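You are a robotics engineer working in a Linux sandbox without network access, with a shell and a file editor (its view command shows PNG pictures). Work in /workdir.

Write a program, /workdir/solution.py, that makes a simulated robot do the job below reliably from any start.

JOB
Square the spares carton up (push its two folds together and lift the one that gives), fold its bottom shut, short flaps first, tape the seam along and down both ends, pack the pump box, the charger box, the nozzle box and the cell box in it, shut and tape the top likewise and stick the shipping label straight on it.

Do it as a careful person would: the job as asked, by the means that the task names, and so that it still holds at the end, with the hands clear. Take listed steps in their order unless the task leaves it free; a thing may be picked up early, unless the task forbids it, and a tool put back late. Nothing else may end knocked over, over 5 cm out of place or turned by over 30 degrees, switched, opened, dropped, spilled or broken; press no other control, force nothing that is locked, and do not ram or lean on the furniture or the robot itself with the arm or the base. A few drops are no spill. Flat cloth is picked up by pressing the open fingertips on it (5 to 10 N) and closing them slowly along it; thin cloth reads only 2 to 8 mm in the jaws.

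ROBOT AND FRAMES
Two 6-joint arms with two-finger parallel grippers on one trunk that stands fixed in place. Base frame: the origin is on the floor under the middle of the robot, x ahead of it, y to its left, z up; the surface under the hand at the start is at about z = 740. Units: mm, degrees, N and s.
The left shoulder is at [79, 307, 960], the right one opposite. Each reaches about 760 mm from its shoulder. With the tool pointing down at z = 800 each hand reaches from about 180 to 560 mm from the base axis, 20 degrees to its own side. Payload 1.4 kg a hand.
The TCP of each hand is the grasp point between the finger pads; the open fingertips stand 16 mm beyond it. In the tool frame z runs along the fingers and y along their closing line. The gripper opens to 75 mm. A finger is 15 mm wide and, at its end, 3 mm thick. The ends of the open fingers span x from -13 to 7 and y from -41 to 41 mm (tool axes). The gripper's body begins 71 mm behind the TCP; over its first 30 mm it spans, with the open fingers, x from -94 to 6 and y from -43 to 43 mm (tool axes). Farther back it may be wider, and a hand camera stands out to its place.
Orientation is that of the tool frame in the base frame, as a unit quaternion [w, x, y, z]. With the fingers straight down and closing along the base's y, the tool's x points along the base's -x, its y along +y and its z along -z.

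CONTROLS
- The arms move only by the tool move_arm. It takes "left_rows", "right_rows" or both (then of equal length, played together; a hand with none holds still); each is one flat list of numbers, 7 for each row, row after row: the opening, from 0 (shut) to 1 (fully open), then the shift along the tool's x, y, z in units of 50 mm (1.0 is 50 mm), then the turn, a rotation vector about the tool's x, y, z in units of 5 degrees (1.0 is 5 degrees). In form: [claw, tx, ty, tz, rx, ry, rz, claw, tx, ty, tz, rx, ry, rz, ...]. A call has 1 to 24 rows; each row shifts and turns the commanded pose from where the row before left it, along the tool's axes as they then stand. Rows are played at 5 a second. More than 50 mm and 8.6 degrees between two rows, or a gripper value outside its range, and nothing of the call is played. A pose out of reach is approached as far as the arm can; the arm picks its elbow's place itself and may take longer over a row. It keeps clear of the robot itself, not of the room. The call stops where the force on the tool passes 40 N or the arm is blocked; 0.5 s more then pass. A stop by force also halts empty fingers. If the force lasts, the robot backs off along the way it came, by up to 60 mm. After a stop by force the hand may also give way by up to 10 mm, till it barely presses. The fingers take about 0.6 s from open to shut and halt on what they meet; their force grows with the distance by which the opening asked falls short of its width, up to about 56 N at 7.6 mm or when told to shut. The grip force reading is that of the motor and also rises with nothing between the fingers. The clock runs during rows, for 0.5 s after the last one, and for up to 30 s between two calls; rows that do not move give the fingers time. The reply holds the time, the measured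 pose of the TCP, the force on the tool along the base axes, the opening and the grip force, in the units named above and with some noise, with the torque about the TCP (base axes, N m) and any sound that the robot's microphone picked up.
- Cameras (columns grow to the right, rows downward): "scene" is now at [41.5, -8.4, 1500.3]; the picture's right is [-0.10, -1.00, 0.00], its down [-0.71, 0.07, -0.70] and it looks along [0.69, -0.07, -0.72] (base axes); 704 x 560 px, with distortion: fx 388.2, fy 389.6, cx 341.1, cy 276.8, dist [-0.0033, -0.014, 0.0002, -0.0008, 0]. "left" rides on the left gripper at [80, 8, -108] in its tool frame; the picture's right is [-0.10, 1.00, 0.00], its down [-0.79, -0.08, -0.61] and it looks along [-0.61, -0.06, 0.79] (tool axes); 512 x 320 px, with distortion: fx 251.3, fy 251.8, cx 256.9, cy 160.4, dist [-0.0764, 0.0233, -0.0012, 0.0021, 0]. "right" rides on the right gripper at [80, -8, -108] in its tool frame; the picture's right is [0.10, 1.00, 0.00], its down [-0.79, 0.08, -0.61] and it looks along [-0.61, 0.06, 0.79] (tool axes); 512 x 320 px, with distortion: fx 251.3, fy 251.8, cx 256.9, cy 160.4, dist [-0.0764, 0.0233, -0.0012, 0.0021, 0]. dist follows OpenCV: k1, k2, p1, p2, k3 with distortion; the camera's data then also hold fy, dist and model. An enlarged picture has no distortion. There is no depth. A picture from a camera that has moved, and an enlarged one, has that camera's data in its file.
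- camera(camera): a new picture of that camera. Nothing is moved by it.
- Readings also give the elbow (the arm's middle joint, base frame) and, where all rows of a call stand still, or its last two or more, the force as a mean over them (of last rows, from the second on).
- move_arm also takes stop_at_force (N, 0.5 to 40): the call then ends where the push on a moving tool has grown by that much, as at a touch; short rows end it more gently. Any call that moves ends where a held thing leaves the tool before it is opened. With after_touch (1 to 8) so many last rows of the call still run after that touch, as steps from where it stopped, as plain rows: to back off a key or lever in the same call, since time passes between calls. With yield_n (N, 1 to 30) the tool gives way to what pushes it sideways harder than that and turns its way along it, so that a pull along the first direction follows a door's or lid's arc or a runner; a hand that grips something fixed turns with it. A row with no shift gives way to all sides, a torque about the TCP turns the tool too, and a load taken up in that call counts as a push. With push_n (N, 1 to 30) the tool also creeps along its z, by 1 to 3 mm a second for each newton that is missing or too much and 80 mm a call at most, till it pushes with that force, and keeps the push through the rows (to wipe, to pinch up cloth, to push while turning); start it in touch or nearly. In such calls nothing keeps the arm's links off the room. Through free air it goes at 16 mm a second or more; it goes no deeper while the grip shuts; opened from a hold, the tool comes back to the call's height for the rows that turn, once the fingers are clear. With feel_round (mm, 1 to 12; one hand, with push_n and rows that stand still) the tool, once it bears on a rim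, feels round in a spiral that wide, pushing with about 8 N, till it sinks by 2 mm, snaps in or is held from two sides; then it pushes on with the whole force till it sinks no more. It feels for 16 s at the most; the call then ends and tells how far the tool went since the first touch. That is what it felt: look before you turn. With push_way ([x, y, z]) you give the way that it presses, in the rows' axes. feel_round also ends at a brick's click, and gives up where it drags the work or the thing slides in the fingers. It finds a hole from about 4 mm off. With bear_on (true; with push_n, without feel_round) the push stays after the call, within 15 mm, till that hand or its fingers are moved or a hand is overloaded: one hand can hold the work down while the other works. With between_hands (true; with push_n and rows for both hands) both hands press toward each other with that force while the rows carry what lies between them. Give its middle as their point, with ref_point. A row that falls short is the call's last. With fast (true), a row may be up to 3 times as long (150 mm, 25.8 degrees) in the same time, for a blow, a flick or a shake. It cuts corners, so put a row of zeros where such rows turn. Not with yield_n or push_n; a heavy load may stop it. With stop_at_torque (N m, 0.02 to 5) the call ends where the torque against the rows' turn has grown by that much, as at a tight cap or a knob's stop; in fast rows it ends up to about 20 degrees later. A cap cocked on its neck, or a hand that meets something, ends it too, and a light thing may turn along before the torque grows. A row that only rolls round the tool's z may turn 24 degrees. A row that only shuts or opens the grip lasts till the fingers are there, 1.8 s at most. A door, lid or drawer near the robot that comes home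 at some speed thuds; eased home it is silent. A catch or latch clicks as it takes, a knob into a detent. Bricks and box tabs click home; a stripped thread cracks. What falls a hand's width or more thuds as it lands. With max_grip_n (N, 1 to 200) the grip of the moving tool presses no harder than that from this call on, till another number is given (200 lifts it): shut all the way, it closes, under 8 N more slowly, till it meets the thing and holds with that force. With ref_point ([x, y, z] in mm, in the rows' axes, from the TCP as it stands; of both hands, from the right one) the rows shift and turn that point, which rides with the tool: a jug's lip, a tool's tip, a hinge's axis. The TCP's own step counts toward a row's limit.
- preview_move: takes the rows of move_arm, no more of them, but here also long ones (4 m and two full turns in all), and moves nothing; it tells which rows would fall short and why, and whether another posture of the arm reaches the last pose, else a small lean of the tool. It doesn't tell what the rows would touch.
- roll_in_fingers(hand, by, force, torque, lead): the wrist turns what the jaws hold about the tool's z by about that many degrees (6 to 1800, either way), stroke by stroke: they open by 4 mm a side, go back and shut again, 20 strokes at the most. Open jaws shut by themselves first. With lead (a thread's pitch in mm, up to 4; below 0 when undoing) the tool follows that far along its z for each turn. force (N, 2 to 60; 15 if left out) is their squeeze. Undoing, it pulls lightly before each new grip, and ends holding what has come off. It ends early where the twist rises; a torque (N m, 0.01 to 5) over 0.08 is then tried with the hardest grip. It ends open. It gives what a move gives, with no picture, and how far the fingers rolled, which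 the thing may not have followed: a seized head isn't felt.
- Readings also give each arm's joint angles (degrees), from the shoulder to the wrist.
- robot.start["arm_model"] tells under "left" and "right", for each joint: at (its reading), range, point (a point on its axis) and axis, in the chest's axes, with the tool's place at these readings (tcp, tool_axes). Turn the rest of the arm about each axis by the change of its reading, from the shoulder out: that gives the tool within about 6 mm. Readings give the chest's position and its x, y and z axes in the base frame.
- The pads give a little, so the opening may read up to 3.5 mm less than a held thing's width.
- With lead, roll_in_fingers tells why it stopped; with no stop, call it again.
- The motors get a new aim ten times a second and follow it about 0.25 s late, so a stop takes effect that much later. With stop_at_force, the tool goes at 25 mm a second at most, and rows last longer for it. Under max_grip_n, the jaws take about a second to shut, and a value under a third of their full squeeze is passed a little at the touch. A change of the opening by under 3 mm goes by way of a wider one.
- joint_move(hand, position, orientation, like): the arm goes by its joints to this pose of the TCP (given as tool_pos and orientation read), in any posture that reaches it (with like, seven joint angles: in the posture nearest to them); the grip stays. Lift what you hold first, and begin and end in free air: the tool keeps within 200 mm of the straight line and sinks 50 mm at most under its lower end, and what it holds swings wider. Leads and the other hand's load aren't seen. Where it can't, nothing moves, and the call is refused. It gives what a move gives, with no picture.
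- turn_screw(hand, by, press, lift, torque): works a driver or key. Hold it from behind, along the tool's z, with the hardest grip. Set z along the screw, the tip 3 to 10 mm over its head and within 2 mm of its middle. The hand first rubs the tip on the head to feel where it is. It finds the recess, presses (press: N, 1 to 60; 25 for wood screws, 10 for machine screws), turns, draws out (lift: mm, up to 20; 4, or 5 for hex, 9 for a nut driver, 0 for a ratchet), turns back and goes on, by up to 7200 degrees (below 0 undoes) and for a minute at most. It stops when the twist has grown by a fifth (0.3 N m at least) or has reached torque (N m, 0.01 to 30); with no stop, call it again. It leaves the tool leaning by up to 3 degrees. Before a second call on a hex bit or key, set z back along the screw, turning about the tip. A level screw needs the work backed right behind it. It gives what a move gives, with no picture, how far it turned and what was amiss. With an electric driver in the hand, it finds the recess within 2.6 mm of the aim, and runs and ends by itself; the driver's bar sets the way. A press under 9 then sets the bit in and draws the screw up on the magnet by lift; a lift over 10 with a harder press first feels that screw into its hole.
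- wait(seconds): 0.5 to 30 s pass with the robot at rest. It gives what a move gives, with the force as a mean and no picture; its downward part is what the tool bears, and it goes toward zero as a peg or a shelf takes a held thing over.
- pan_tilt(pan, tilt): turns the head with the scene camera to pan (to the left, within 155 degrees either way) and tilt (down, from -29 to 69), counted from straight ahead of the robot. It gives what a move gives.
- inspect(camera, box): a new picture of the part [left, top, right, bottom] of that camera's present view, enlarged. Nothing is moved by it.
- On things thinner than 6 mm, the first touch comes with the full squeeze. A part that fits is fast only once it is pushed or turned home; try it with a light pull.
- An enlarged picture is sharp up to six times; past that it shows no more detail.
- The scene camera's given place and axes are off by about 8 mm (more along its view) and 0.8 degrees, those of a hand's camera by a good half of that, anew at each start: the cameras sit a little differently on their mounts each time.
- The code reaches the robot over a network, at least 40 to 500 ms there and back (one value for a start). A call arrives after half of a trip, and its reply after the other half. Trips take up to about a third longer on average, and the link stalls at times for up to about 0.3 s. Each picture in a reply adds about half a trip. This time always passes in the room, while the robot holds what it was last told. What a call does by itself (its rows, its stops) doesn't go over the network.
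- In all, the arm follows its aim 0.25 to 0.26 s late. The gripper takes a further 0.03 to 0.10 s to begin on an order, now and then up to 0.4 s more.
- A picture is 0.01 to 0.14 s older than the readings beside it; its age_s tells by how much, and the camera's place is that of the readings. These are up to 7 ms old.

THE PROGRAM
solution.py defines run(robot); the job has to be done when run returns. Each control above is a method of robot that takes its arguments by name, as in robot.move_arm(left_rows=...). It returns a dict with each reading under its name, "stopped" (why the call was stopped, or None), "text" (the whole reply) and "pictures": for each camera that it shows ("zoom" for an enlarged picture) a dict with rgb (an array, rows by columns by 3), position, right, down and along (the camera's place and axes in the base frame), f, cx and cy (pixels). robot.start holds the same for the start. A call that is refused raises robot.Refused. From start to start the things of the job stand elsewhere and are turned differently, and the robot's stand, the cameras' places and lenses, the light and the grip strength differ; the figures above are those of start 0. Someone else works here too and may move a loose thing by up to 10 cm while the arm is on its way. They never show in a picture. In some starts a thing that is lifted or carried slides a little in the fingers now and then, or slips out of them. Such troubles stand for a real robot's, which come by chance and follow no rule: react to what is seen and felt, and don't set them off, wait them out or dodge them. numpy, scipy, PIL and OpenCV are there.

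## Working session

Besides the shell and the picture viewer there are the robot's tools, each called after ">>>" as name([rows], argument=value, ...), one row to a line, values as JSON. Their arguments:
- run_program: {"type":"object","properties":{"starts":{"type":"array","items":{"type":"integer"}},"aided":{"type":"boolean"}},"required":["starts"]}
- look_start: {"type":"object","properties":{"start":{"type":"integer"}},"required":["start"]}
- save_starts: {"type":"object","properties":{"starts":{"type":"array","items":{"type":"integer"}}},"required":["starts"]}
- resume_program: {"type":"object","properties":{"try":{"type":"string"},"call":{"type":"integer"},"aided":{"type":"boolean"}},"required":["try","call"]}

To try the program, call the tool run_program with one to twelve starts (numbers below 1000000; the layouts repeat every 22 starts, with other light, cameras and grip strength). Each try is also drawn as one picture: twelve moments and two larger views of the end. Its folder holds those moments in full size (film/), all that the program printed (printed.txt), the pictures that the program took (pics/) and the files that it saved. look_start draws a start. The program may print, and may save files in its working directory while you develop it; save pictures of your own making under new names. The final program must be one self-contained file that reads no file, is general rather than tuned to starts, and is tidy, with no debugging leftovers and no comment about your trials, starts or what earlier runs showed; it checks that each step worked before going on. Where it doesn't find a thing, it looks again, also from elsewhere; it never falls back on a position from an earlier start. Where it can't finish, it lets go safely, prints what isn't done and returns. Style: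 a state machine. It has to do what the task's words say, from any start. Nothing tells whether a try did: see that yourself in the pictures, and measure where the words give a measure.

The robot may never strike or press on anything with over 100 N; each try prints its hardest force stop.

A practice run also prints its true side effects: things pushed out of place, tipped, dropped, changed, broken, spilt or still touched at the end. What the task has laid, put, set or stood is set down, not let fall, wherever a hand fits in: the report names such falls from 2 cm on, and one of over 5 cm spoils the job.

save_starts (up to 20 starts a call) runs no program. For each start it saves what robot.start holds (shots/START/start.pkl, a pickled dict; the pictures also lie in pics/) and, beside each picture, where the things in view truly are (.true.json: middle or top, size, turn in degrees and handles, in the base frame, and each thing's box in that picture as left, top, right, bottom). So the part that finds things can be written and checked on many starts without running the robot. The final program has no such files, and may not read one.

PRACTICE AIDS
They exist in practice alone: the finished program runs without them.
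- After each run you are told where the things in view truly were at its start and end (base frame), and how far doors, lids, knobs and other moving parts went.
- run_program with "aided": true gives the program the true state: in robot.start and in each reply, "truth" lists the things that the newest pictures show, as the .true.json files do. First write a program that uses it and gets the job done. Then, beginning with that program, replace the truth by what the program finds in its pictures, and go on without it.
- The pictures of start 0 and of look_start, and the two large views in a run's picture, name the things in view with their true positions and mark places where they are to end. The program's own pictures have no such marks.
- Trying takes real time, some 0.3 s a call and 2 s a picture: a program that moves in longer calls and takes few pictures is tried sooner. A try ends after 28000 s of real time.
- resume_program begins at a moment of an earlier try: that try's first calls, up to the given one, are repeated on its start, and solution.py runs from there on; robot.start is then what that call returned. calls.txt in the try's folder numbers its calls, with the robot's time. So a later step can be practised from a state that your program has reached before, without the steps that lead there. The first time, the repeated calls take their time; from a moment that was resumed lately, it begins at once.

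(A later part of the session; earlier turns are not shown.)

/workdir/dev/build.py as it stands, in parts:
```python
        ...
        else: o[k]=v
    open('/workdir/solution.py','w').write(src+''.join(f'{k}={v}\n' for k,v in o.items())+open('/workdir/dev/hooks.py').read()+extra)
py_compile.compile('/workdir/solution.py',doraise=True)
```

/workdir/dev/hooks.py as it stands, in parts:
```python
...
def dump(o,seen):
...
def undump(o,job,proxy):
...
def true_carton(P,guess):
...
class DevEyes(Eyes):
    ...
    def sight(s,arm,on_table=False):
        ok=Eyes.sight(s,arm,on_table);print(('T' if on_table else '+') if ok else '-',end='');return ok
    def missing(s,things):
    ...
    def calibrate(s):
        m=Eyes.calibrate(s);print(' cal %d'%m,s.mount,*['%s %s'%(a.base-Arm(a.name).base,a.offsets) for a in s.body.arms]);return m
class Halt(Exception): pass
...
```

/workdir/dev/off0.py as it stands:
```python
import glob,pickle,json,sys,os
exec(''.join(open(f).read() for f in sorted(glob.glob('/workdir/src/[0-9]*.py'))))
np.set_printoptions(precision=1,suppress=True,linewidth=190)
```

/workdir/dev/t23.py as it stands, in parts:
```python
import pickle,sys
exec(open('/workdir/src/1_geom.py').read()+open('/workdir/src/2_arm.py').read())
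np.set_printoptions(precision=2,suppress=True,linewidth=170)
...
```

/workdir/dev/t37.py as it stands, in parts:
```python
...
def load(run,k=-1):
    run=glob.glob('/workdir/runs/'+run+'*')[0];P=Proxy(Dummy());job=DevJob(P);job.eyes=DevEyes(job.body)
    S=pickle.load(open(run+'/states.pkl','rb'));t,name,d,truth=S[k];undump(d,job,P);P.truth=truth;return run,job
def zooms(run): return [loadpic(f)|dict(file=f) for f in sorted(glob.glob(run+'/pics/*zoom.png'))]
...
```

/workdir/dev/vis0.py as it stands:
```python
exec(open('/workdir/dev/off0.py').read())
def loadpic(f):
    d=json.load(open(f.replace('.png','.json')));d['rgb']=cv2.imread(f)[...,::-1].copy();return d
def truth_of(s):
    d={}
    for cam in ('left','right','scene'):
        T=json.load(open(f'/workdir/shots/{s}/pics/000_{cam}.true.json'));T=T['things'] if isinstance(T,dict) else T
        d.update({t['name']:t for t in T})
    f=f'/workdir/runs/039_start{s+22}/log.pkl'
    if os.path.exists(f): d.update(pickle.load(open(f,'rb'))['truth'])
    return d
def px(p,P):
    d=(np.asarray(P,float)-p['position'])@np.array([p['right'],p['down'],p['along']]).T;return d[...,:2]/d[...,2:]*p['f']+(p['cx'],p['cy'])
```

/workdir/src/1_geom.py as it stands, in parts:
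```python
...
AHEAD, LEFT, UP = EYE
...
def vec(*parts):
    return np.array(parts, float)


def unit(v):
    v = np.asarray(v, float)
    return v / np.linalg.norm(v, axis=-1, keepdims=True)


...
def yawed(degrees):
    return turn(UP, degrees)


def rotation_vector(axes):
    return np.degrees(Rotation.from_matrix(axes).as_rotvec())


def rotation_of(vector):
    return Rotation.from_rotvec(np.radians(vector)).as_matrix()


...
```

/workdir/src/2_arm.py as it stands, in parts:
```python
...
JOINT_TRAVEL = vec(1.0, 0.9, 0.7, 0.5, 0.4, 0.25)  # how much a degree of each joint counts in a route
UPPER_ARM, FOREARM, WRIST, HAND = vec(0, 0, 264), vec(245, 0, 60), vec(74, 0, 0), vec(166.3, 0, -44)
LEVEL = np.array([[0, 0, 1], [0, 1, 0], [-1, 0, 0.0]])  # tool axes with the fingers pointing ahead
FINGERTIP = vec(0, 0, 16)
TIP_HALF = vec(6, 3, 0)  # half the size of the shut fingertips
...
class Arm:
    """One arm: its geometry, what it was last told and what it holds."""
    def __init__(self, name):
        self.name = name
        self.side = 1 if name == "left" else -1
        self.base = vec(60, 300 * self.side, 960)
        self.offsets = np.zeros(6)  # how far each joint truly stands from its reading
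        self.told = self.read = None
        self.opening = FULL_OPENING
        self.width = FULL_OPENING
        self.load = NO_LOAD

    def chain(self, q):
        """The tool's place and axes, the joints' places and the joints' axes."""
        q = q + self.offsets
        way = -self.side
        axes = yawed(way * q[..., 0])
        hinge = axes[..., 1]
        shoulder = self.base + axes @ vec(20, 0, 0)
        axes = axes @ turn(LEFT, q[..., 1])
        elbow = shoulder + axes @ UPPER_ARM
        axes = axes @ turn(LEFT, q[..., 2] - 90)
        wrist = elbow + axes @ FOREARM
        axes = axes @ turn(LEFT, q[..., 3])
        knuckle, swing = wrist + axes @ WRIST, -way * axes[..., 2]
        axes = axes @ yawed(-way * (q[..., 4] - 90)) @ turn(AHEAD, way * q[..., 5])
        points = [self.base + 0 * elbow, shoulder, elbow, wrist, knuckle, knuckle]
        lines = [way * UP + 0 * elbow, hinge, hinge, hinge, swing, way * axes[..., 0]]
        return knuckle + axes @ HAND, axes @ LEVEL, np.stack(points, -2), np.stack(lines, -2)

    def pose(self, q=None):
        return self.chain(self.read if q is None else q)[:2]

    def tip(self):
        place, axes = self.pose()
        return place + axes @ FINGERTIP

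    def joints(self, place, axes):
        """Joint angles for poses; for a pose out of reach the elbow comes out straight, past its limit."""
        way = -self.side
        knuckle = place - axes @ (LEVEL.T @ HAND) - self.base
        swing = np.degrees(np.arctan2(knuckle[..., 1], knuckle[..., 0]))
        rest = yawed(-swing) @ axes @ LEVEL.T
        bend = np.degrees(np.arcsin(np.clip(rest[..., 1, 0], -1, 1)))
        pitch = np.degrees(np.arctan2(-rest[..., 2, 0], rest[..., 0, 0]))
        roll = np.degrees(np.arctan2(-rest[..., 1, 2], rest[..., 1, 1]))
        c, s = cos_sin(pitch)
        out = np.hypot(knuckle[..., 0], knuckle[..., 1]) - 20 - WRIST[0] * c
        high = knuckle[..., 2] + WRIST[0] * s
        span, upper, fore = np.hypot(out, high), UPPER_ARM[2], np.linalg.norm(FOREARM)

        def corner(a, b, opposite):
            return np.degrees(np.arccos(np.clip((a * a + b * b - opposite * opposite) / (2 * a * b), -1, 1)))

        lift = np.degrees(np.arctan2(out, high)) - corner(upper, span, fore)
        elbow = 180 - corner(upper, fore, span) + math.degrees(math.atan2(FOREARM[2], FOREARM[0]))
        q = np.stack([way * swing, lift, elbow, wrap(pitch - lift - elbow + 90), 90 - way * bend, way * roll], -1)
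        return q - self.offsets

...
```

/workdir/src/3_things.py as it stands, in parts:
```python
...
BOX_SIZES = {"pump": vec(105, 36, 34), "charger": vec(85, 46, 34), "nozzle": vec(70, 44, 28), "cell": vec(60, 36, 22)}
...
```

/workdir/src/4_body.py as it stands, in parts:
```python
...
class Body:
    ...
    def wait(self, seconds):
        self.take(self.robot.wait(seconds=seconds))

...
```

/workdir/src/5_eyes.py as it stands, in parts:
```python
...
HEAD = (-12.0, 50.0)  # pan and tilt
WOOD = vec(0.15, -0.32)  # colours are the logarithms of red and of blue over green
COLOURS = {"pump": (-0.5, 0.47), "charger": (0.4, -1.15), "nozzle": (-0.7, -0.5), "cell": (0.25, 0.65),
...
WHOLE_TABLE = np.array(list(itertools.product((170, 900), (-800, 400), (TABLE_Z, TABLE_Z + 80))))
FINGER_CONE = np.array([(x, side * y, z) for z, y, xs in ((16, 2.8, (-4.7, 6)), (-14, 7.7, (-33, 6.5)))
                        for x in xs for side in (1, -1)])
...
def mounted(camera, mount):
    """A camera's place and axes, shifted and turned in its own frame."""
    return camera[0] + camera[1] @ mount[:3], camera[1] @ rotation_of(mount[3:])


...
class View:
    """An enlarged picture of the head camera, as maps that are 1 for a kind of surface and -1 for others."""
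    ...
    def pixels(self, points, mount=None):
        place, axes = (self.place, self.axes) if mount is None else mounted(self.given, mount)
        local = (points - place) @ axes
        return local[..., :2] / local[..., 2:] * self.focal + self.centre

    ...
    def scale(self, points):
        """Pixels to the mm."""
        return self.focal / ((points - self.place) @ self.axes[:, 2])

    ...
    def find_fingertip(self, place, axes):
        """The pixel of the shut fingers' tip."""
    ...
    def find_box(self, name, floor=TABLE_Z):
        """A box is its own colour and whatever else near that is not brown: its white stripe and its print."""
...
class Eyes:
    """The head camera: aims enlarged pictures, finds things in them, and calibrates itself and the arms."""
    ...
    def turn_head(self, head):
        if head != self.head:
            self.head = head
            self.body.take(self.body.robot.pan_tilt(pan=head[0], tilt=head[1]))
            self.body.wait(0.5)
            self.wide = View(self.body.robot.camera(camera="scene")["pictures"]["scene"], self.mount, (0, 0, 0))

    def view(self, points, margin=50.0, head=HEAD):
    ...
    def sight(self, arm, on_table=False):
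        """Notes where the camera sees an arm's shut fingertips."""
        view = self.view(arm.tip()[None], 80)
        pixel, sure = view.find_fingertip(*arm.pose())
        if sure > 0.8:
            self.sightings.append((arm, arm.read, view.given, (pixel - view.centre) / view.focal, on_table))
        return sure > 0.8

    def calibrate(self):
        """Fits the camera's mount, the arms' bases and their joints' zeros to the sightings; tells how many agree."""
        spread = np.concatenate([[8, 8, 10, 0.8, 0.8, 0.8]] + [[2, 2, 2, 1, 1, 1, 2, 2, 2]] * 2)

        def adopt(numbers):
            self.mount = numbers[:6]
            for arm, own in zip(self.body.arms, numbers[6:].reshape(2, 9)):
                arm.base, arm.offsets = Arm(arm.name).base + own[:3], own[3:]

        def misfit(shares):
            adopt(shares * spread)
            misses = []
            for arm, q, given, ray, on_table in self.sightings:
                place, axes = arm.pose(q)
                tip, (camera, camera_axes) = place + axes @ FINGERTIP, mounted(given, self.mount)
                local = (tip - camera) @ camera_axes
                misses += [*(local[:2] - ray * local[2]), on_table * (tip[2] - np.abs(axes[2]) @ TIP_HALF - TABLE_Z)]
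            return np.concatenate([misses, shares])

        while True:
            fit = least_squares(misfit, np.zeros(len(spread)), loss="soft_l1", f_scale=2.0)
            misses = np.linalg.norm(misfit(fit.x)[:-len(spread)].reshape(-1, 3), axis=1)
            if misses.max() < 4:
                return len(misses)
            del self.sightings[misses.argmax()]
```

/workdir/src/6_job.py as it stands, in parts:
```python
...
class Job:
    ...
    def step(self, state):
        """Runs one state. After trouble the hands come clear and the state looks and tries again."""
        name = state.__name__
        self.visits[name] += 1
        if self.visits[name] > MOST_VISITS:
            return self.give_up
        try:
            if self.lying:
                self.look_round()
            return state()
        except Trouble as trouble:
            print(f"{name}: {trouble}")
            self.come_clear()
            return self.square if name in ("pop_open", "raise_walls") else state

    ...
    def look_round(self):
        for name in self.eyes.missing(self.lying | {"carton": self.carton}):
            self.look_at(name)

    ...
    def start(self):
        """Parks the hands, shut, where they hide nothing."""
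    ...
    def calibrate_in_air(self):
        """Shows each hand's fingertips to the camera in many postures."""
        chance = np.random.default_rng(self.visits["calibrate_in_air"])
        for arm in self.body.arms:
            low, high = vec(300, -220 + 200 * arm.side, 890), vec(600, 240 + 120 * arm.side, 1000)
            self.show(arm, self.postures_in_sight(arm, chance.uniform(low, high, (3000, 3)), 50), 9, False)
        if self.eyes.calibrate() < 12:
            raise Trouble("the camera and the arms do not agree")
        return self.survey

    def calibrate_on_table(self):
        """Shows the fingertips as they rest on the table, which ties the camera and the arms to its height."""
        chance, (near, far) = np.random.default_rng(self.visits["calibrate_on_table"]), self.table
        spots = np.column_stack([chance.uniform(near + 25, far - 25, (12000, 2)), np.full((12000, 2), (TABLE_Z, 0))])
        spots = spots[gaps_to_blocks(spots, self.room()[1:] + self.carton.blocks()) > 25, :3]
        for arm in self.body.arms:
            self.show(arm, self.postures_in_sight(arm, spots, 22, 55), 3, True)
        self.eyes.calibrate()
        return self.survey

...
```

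View /workdir/runs/064_start18/film.png

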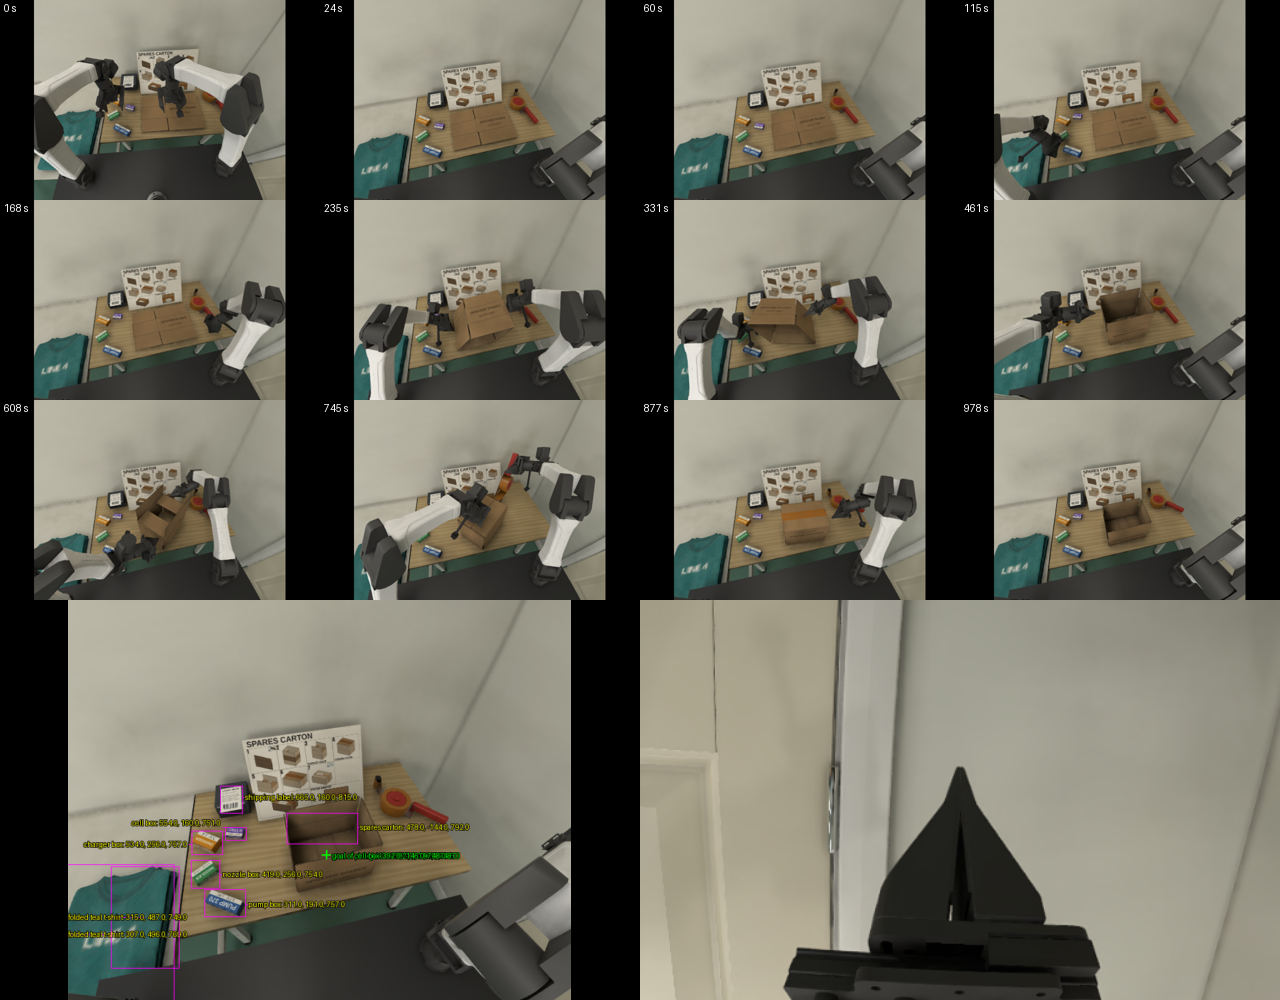

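```bash
cd /workdir; cat > dev/t41.py <<'E'
exec(open('/workdir/dev/t37.py').read().split("if __name__")[0])
S=[];TH=[]
for r in('063','064'):
    run,job=load(r,4 if r=='064' else -1);Z=zooms(run)[:130];E=job.eyes;T=job.body.robot.truth
    for arm,q,given,ray,on in E.sightings:
        p,R=Arm(arm.name).pose(q);tip=p+R@FINGERTIP
        z=min((z for z in Z if z['f']>1500),key=lambda z:np.linalg.norm(px(z,tip)-(352,280)))
        v=View(z,np.zeros(6),E.tone);pix,sure=v.find_fingertip(p,R)
        if sure>.8 and np.linalg.norm(pix-v.pixels(tip))/v.scale(tip)<25: S.append((arm.name,q,given,(pix-v.centre)/v.focal,on and tip[2]<760,r))
for n in BOX_SIZES:
    c=vec(*T[n+' box']['centre']);z=min((z for z in Z[:40] if z['f']>1300),key=lambda z:np.linalg.norm(px(z,c)-(352,280)));v=View(z,E.mount,E.tone);TH.append((v,v.find_box(n)[0].centre,c))
for f in sorted(glob.glob(run+'/see_*.pkl')):
    g,c,truth,mount,tone,z,clear=pickle.load(open(f,'rb'));c=undump(c,job,None)
    if isinstance(c,Carton) and c.stilts:
        t=true_carton(type('P',(),dict(truth=truth))(),c);v=View(z,mount,tone)
        for k in(-120,120): TH.append((v,c.centre+c.along*k,t.centre+t.along*k))
pickle.dump((S,[(v.given,(v.pixels(a)-v.centre)/v.focal,b) for v,a,b in TH]),open('/tmp/cal18.pkl','wb'))
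E
python3 dev/t41.py; cat > dev/t42.py <<'E'
exec(open('/workdir/dev/vis0.py').read())
S,TH=pickle.load(open('/tmp/cal18.pkl','rb'))
log=[l for l in pickle.load(open(glob.glob('/workdir/runs/059*/cal.pkl')[0],'rb')) if l[3]]
Q=np.array([l[0] for l in log]);P=np.array([l[2]['centre'] for l in log],float)
AR={n:Arm(n) for n in('left','right')}
def torque(A,q,load=0):
    p,R,pts,lines=A.chain(q);ms=[(p+R@vec(-30,0,-105),7.5,6),(pts[:,4],4.,4),(pts[:,3],4.,3),((pts[:,2]+pts[:,3])/2,5.,3),(pts[:,2],6.,2),(p,load,6)]
    t=0
    for c,w,n in ms: t=t+(np.cross(c[:,None]-pts,-UP*w)*lines).sum(-1)/1000*(np.arange(6)<n)
    return t
G={n:[s for s in S if s[0]==n] for n in AR};QS={n:np.array([s[1] for s in G[n]]) for n in AR};TS={n:torque(AR[n],QS[n]) for n in AR};TQ=torque(AR['right'],Q,1.3)
sizes=dict(box=(3,30),mount=(6,[12]*3+[1.5]*3),off=(12,2),shift=(6,10),common=(3,10),tilt=(6,1),flex=(6,[.1,.1,.1,2,2,2]),sign=(6,1),gain=(12,1),links=(6,4),tip=(6,3),ctilt=(3,1),lens=(1,.01))
def fit(use,show=False):
    keys=['box','mount']+use.split();sig=np.concatenate([np.ones(sizes[k][0])*sizes[k][1] for k in keys])
    def un(x):
        d={k:np.zeros(n[0]) for k,n in sizes.items()};i=0;x=x*sig
        for k in keys: d[k]=x[i:i+sizes[k][0]];i+=sizes[k][0]
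        return d
    def pt(d,n,q,T,o):
        k=n=='right';A=AR[n];q=q+d['off'][6*k:6*k+6]+d['flex']*T+d['sign']*np.tanh(T/.1)+d['gain'][6*k:6*k+6]*(q-vec(0,30,100,30,90,0))/100
        p,R,pts,ln=A.chain(q);L=d['links'];p=p+unit(pts[:,2]-pts[:,1])*L[0]+unit(pts[:,3]-pts[:,2])*L[1]+unit(pts[:,4]-pts[:,3])*L[2]+ln[:,1]*L[3]*A.side+unit(pts[:,1]-pts[:,0])*L[4]+ln[:,4]*L[5]*A.side
        p=(p+R@o-A.base)@rotation_of(d['tilt'][3*k:3*k+3]).T+A.base+d['shift'][3*k:3*k+3]
        return (p-UP*740)@rotation_of(d['ctilt']).T+UP*740+d['common'],R
    def see(d,given,ray,p):
        c,A=mounted(given,d['mount']);l=(p-c)@A;return l[:2]-ray*l[2]*(1+d['lens'])
    def parts(x):
        d=un(x);o={'box':pt(d,'right',Q,TQ,d['box'])[0]-P,'things':np.array([see(d,*t) for t in TH])}
        for n in AR:
            p,R=pt(d,n,QS[n],TS[n],FINGERTIP+d['tip'][3*(n=='right'):][:3]);o[n]=np.array([[*see(d,s[2],s[3],a),s[4]*(a[2]-np.abs(r[2])@TIP_HALF-740)] for s,a,r in zip(G[n],p,R)])
        return o
    r=least_squares(lambda x:np.concatenate([v.ravel()*(.4 if k=='things' else 1) for k,v in parts(x).items()]+[x]),np.zeros(len(sig)),loss='soft_l1',f_scale=2);o=parts(r.x)
    np.set_printoptions(precision=1);print(use,'|',' '.join('%s %.2f'%(k,np.sqrt((v**2).sum(1).mean())) for k,v in o.items()))
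    if show:
        np.set_printoptions(precision=2);print(' '.join('%s%s'%(k,un(r.x)[k]) for k in keys));np.set_printoptions(precision=1)
    return o
if __name__=='__main__':
    for u in('off common','off shift','off common ctilt','off shift tilt','off common flex','off common sign','off common gain','off common links','off common tip','off common lens','off common flex sign gain links tip ctilt lens'): o=fit(u,len(u)>30 or u=='off common')
    o=fit('off common')
    for n in AR:
        for s,e in zip(G[n],o[n]): print(n[0],s[5],s[1].round(),e)
E
python3 dev/t42.py
```

```text
off common | box 1.65 things 4.32 left 3.95 right 3.66
box[10.33  0.54  3.89] mount[ -4.88 -18.65  11.64  -1.13   0.07   0.7 ] off[-0.43  0.36  0.45 -0.04 -1.5   0.19 -0.09  0.04  0.37  1.4   1.24 -1.18] common[ 5.81  4.2  -0.28]
off shift | box 1.41 things 4.47 left 2.33 right 3.16
off common ctilt | box 1.28 things 4.20 left 2.40 right 3.19
off shift tilt | box 1.30 things 4.23 left 2.28 right 3.14
off common flex | box 1.63 things 4.02 left 3.31 right 3.45
off common sign | box 1.71 things 4.09 left 3.63 right 3.54
off common gain | box 1.48 things 3.78 left 2.39 right 2.95
off common links | box 1.71 things 4.41 left 3.15 right 3.54
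off common tip | box 1.44 things 3.78 left 2.69 right 2.50
off common lens | box 1.62 things 4.27 left 3.35 right 3.29
off common flex sign gain links tip ctilt lens | box 1.04 things 2.91 left 1.70 right 1.72
box[10.28 -0.62  3.89] mount[ 3.98 -3.61  5.27  0.12 -0.59  0.53] off[ 0.57  0.58  0.16 -1.3  -0.86  0.3  -0.69  0.48  0.36  0.88  1.29 -0.29] common[ 4.26  1.75 -0.3 ] flex[-0.    0.03  0.05  0.46  0.53 -0.19] sign[-0.   -0.03  0.13  0.07  0.06  0.04] gain[-0.08 -0.27 -0.26 -1.11  0.19  0.19 -0.49  0.45  0.17  0.32  0.38  0.53] links[-0.32  0.21  1.07  0.26  0.91 -0.32] tip[-0.72 -0.89 -1.61 -1.46 -0.63 -4.51] ctilt[ 0.12 -0.99  1.03] lens[0.]
off common | box 1.65 things 4.32 left 3.95 right 3.66
l 063 [-46. -48. 166.  -0.  48.  55.] [ 6.9 -1.   0. ]
l 063 [ 42. -16. 135.   2.  83.  46.] [-0.5 -0.2  0. ]
l 063 [-16.  17. 103.  54.  53.   6.] [2.7 1.9 0. ]
l 063 [ 8. 68. 39. 70. 12. -8.] [-3.7 -4.6  0. ]
l 063 [ 50.   7. 163. -80. 160. -70.] [-0.9 -2.7  0. ]
l 063 [  20.    4.  164.  -58.   22. -102.] [ 0.8 -2.2  0. ]
l 063 [-35.  13. 156. -79.  10.  50.] [-0.2  0.5  0. ]
l 063 [  8.  40. 124. -75.  67.  90.] [-0.  -3.4  0. ]
l 063 [ 34.  43. 104.  49.  61. -63.] [-0.4  0.7 -0.8]
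l 063 [ 13.  53.  80.  57.  70. -75.] [-1.2  0.7 -4. ]
l 063 [ 31.  71.  49.  79.  81. -32.] [-3.2  1.9 -0.9]
l 064 [-44. -12. 158.   5.  19.  61.] [ 7.6 -3.1  0. ]
l 064 [  5. -14. 158. -32.  62.  43.] [ 2.5 -0.1  0. ]
l 064 [ 17.  33. 113. -34.  54. 104.] [ 3.  -2.9  0. ]
l 064 [-16.  17. 103.  54.  53.   6.] [2.5 2.1 0. ]
l 064 [-26.  58.  47.  67.  27.  54.] [ 0.5 -2.8  0. ]
l 064 [ 20.  55.  41.  68.  27. -57.] [-1.2 -2.4  0. ]
l 064 [ 43. -44. 162.  -6. 106. -84.] [ 1.  -1.1  0. ]
l 064 [ 76.  13. 131. -32. 160. -56.] [-1.7 -4.4  0. ]
r 063 [-57.   4. 138.  33.  22.  47.] [-4.4 -1.   0. ]
r 063 [-17.  26.  72.  57.  62.  18.] [-0.3  1.3  0. ]
r 063 [32. 76. 36. 75. 16. 50.] [-6.   4.9  0. ]
r 063 [-26.  14. 152. -75.  28.  90.] [1.4 0.1 0. ]
r 063 [ 41. -36. 156. -11.  99.  69.] [0.  2.2 0. ]
r 063 [ -2. -66. 166.  14.  52. -77.] [0.5 0.7 0. ]
r 063 [ 69.  21. 138. -70. 115. -90.] [-1.7  1.5  0. ]
r 063 [ 69.  50.  73.  71. 168.  26.] [2.  0.1 0. ]
r 063 [-46.  34. 126.  30.  68.  88.] [-0.3  0.4 -0.9]
r 063 [-43.  74.  37.  78.  53. -39.] [ 1.8 -0.5  0. ]
r 063 [ 48.  72.  45.  70.  55. -58.] [-0.7  4.2  0.1]
r 064 [-57.   4. 138.  34.  22.  47.] [-4.7 -1.3  0. ]
r 064 [-17.  26.  71.  57.  62.  18.] [1.1 1.3 0. ]
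r 064 [ 26.  56.  85. -22.  30.  98.] [-6.8  1.6  0. ]
r 064 [ 63.  10. 142. -33. 165. -68.] [2.4 0.3 0. ]
r 064 [ 29.  23. 113.   6.  36. -86.] [-3.3  1.9  0. ]
r 064 [ 13. -30. 155.  -5.  36. -63.] [-2.9  1.8  0. ]
r 064 [-23.  11. 145. -32.  27. -66.] [-1.3 -2.   0. ]
r 064 [ 33.  50.  53.  69.  30. -97.] [-1.8  4.   0. ]
```

```bash
cd /workdir; cat > dev/t43.py <<'E'
exec(open('/workdir/dev/t42.py').read().split("if __name__")[0])
for u in('off common ctilt tip','off shift tip','off shift tilt tip','off common ctilt tip links','off common ctilt tip gain','off common ctilt tip flex sign','off shift ctilt tip'): o=fit(u,True)
o=fit('off common ctilt tip')
for n in AR:
    print(' '.join(str(e) for e in o[n]))
print(o['things'].T)
for s in range(0,22,4):
    st=pickle.load(open(f'/workdir/shots/{s}/start.pkl','rb'));print([AR[n].pose(np.delete(st[n+'_joint angles'],2))[0]-st[n+'_tool_pos'] for n in AR],st['chest position'],st['chest axes'])
E
python3 dev/t43.py
```

```text
off common ctilt tip | box 1.21 things 3.04 left 1.88 right 1.95
box[10.28 -0.58  3.39] mount[ 2.27 -3.46  4.72  0.1  -0.47  0.49] off[ 0.68  0.97  0.42 -1.26 -1.09  0.08 -0.8   0.76  0.55  1.36  1.3  -0.39] common[ 5.48  1.92 -2.15] ctilt[ 0.08 -1.    1.04] tip[-0.96 -0.08 -3.04 -1.36 -0.7  -4.01]
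off shift tip | box 1.35 things 3.36 left 1.94 right 2.25
box[10.33 -0.48  3.31] mount[-1.94 -7.78  4.15 -0.26 -0.16  0.44] off[-0.12  0.21  0.2  -0.99 -1.13  0.06  0.25  0.1   0.42  1.49  1.3  -0.43] shift[-2.96  5.61 -0.81  6.92  2.68 -0.07] tip[-0.95 -0.1  -2.57 -1.28 -0.73 -3.82]
off shift tilt tip | box 1.20 things 2.99 left 1.86 right 1.97
box[10.28 -0.57  3.41] mount[ 3.06 -2.58  4.41  0.18 -0.53  0.52] off[-0.29  0.49  0.35 -1.15 -1.08  0.11  0.19  0.75  0.58  1.35  1.3  -0.4 ] shift[-4.13  2.63 -1.93  7.06  2.67 -1.31] tilt[ 0.38 -0.8   0.07  0.09 -0.98  0.05] tip[-1.07 -0.   -2.73 -1.35 -0.72 -4.11]
off common ctilt tip links | box 1.11 things 3.06 left 1.86 right 1.96
box[10.27 -0.57  3.48] mount[ 2.19 -3.54  5.02  0.09 -0.46  0.5 ] off[ 0.73  1.01  0.11 -1.04 -1.16  0.08 -0.82  0.83  0.33  1.46  1.31 -0.38] common[ 5.59  2.03 -3.12] ctilt[ 0.09 -0.94  1.07] tip[-0.99 -0.13 -2.91 -1.52 -0.78 -4.17] links[ 0.28 -0.37 -0.33  0.04 -0.98  0.33]
off common ctilt tip gain | box 1.09 things 3.04 left 1.70 right 1.86
box[10.02 -0.6   3.61] mount[ 3.7  -3.56  5.63  0.08 -0.56  0.52] off[ 0.6   0.61  0.41 -1.05 -0.94  0.22 -0.76  0.68  0.42  1.52  1.3  -0.34] common[ 4.51  1.67 -2.86] ctilt[ 0.08 -0.91  1.06] tip[-0.84 -0.46 -1.68 -1.61 -0.73 -4.33] gain[ 0.03 -0.44 -0.54 -1.37 -0.19  0.25 -0.35  0.27 -0.02 -0.18 -0.07  0.55]
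off common ctilt tip flex sign | box 1.05 things 3.00 left 1.79 right 2.00
box[10.43 -0.64  4.22] mount[ 2.01 -4.02  4.45  0.09 -0.46  0.5 ] off[ 0.66  0.42  0.26 -1.33 -1.2   0.1  -0.84  0.16  0.49  1.1   1.3  -0.33] common[ 5.58  2.18 -1.73] ctilt[ 0.12 -1.    1.06] tip[-0.84 -0.45 -2.47 -1.45 -0.64 -3.7 ] flex[-0.    0.05  0.01  0.26  0.26 -0.28] sign[ 0.   -0.01  0.19  0.1   0.11  0.01]
off shift ctilt tip | box 1.20 things 3.00 left 1.88 right 1.96
box[10.28 -0.59  3.41] mount[ 2.56 -2.55  4.58  0.18 -0.49  0.5 ] off[ 0.03  0.79  0.31 -1.09 -1.11  0.13 -0.12  0.79  0.58  1.35  1.3  -0.4 ] shift[ 1.82  3.07 -4.    9.07  2.62 -2.03] ctilt[ 0.1  -1.02  0.36] tip[-0.98 -0.04 -2.8  -1.39 -0.71 -4.11]
off common ctilt tip | box 1.21 things 3.04 left 1.88 right 1.95
[0.1 0.  0. ] [-0.5 -1.1  0. ] [0.1 0.4 0. ] [-2.8 -1.3  0. ] [0.1 0.4 0. ] [-1.7 -0.3  0. ] [-4.1  1.6  0. ] [-0.1 -0.2  0. ] [ 0.3  0.6 -0.1] [ 0.1  0.1 -0.2] [-0.5  2.3  0.4] [ 3.  -0.8  0. ] [-0.3 -0.3  0. ] [ 3.  -0.5  0. ] [-0.1  0.7  0. ] [ 1.8 -0.3  0. ] [ 0.  -1.5  0. ] [-0.  -0.5  0. ] [1.1 0.7 0. ]
[-3.8 -0.9  0. ] [-0.3  0.2  0. ] [-2.3  0.3  0. ] [2.7 0.7 0. ] [1.6 0.3 0. ] [0.5 0.1 0. ] [0.7 1.8 0. ] [-0.8  0.2  0. ] [-0.7  1.6  1.9] [0.6 0.3 0. ] [ 0.3 -0.1  1.5] [-4.1 -1.3  0. ] [1.1 0.2 0. ] [-1.5  0.3  0. ] [-0.4  1.   0. ] [-0.1 -0.1  0. ] [-1.3 -0.5  0. ] [-0.7 -0.1  0. ] [ 0.7 -0.2  0. ]
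[[ 0.3  0.2  0.3 -0.1  3.3  0.8  2.4 -0.5  0.2 -2.6  0.1 -3.   2.1  0.4  1.1  3.5  1.3  3.6  1.3  3.5  0.7  3.1  3.3  1. ]
 [-1.2 -2.1 -1.7 -1.6  0.2  2.4  1.3  2.8  1.7  3.4 -1.  -2.4 -3.7 -4.2 -2.9 -0.1 -2.7  0.  -3.7 -1.3 -2.2  0.8 -1.6  0.1]]
[array([-0.2, -0.2,  0. ]), array([-0.3,  0.1, -0.3])] [-0.1, -0.1, 960.0] [[1.0, 0.0, 0.0], [0.0, 1.0, 0.0], [0.0, 0.0, 1.0]]
[array([ 0.,  0., -0.]), array([-0. ,  0.2,  0. ])] [-0.1, -0.0, 960.1] [[1.0, 0.0, 0.0], [0.0, 1.0, 0.0], [0.0, 0.0, 1.0]]
[array([-0.1,  0. , -0.1]), array([ 0.1, -0.1,  0.1])] [-0.1, -0.0, 960.1] [[1.0, 0.0, 0.0], [0.0, 1.0, 0.0], [0.0, 0.0, 1.0]]
[array([0.1, 0.1, 0.5]), array([ 0.1, -0.4, -0.3])] [-0.1, -0.1, 960.0] [[1.0, 0.0, 0.0], [0.0, 1.0, 0.0], [0.0, 0.0, 1.0]]
[array([0.4, 0.3, 0. ]), array([ 0.2, -0. , -0.1])] [0.1, 0.0, 960.1] [[1.0, 0.0, 0.0], [0.0, 1.0, 0.0], [0.0, 0.0, 1.0]]
[array([0.1, 0.1, 0.2]), array([ 0.3, -0.2,  0.1])] [0.0, 0.2, 960.0] [[1.0, 0.0, 0.0], [0.0, 1.0, 0.0], [0.0, 0.0, 1.0]]
```

```bash
cd /workdir; python3 - <<'E'
p='/workdir/src/2_arm.py';s=open(p).read()
s=s.replace('''        self.base = vec(60, 300 * self.side, 960)
        self.offsets = np.zeros(6)  # how far each joint truly stands from its reading
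''','''        self.correct(np.zeros(len(ARM_DOUBT)))
''')
s=s.replace('''    def chain(self, q):
''','''    def correct(self, errors):
        """Takes over how the arm differs from its drawing: shift and tilt of its base, joints' zeros, hand's size."""
        self.base = vec(60, 300 * self.side, 960) + errors[:3]
        self.tilt = rotation_of(vec(*errors[3:5], 0))
        self.offsets = errors[5:11]
        self.hand = HAND + LEVEL @ errors[11:]

    def chain(self, q):
''')
s=s.replace("        axes = yawed(way * q[..., 0])\n","        axes = self.tilt @ yawed(way * q[..., 0])\n")
s=s.replace("return knuckle + axes @ HAND, axes","return knuckle + axes @ self.hand, axes")
s=s.replace('''        knuckle = place - axes @ (LEVEL.T @ HAND) - self.base
''','''        knuckle = (place - axes @ (LEVEL.T @ self.hand) - self.base) @ self.tilt
''')
s=s.replace("rest = yawed(-swing) @ axes @ LEVEL.T","rest = yawed(-swing) @ self.tilt.T @ axes @ LEVEL.T")
s=s.replace("UPPER_ARM, FOREARM","ARM_DOUBT = vec(4, 4, 4, 0.6, 0.6, 0.8, 0.8, 0.8, 1.5, 1.5, 1.5, 1.5, 1, 3)  # the usual size of Arm.correct's errors\nUPPER_ARM, FOREARM",1)
open(p,'w').write(s)
p='/workdir/src/5_eyes.py';s=open(p).read()
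s=s.replace("((16, 2.8, (-4.7, 6)), (-14, 7.7, (-33, 6.5)))","((15, 2.8, (-4.7, 6)), (-15, 7.7, (-33, 6.5)))")
s=s.replace("spread = np.concatenate([[8, 8, 10, 0.8, 0.8, 0.8]] + [[2, 2, 2, 1, 1, 1, 2, 2, 2]] * 2)","spread = np.concatenate([CAMERA_DOUBT, ARM_DOUBT, ARM_DOUBT])")
s=s.replace('''            for arm, own in zip(self.body.arms, numbers[6:].reshape(2, 9)):
                arm.base, arm.offsets = Arm(arm.name).base + own[:3], own[3:]
''','''            for arm, errors in zip(self.body.arms, numbers[6:].reshape(2, -1)):
                arm.correct(errors)
''')
s=s.replace("return np.concatenate([misses, shares])","return np.concatenate([misses, 1.3 * shares])")
s=s.replace("WOOD = vec(","CAMERA_DOUBT = vec(5, 5, 8, 0.6, 0.6, 0.6)  # how far its place and its axes may be off\nWOOD = vec(",1)
s=s.replace("misses.max() < 4:","misses.max() < 5:")
s=s.replace('''        view = self.view(arm.tip()[None], 80)
''','''        self.body.wait(0.5)
        view = self.view(arm.tip()[None], 60)
''')
open(p,'w').write(s)
p='/workdir/src/6_job.py';s=open(p).read()
s=s.replace("50), 9, False)","50), 14, False)").replace("22, 55), 3, True)","22, 55), 4, True)").replace("self.eyes.calibrate() < 12","self.eyes.calibrate() < 18")
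s=s.replace("            if self.lying:\n                self.look_round()","            if self.lying and state != self.survey:\n                self.look_round()")
open(p,'w').write(s)
p='/workdir/dev/hooks.py';s=open(p).read()
s=s.replace("*['%s %s'%(a.base-Arm(a.name).base,a.offsets) for a in s.body.arms]","*(['%s %s %s %s'%(a.base-Arm(a.name).base,rotation_vector(a.tilt)[:2],a.offsets,(a.hand-HAND)@LEVEL) for a in s.body.arms] if s.sightings[-1][-1] else [])")
s=s.replace("        ok=Eyes.sight(s,arm,on_table);print(('T' if on_table else '+') if ok else '-',end='');return ok","        p=arm.tip();ok=Eyes.sight(s,arm,on_table);d=np.linalg.norm(arm.tip()-p);print(('T' if on_table else '+') if ok else '-',end='%.1f'%d if d>.5 else '');return ok")
open(p,'w').write(s)
E
python3 dev/build.py UNTIL=square
```

```text
(no output)
```

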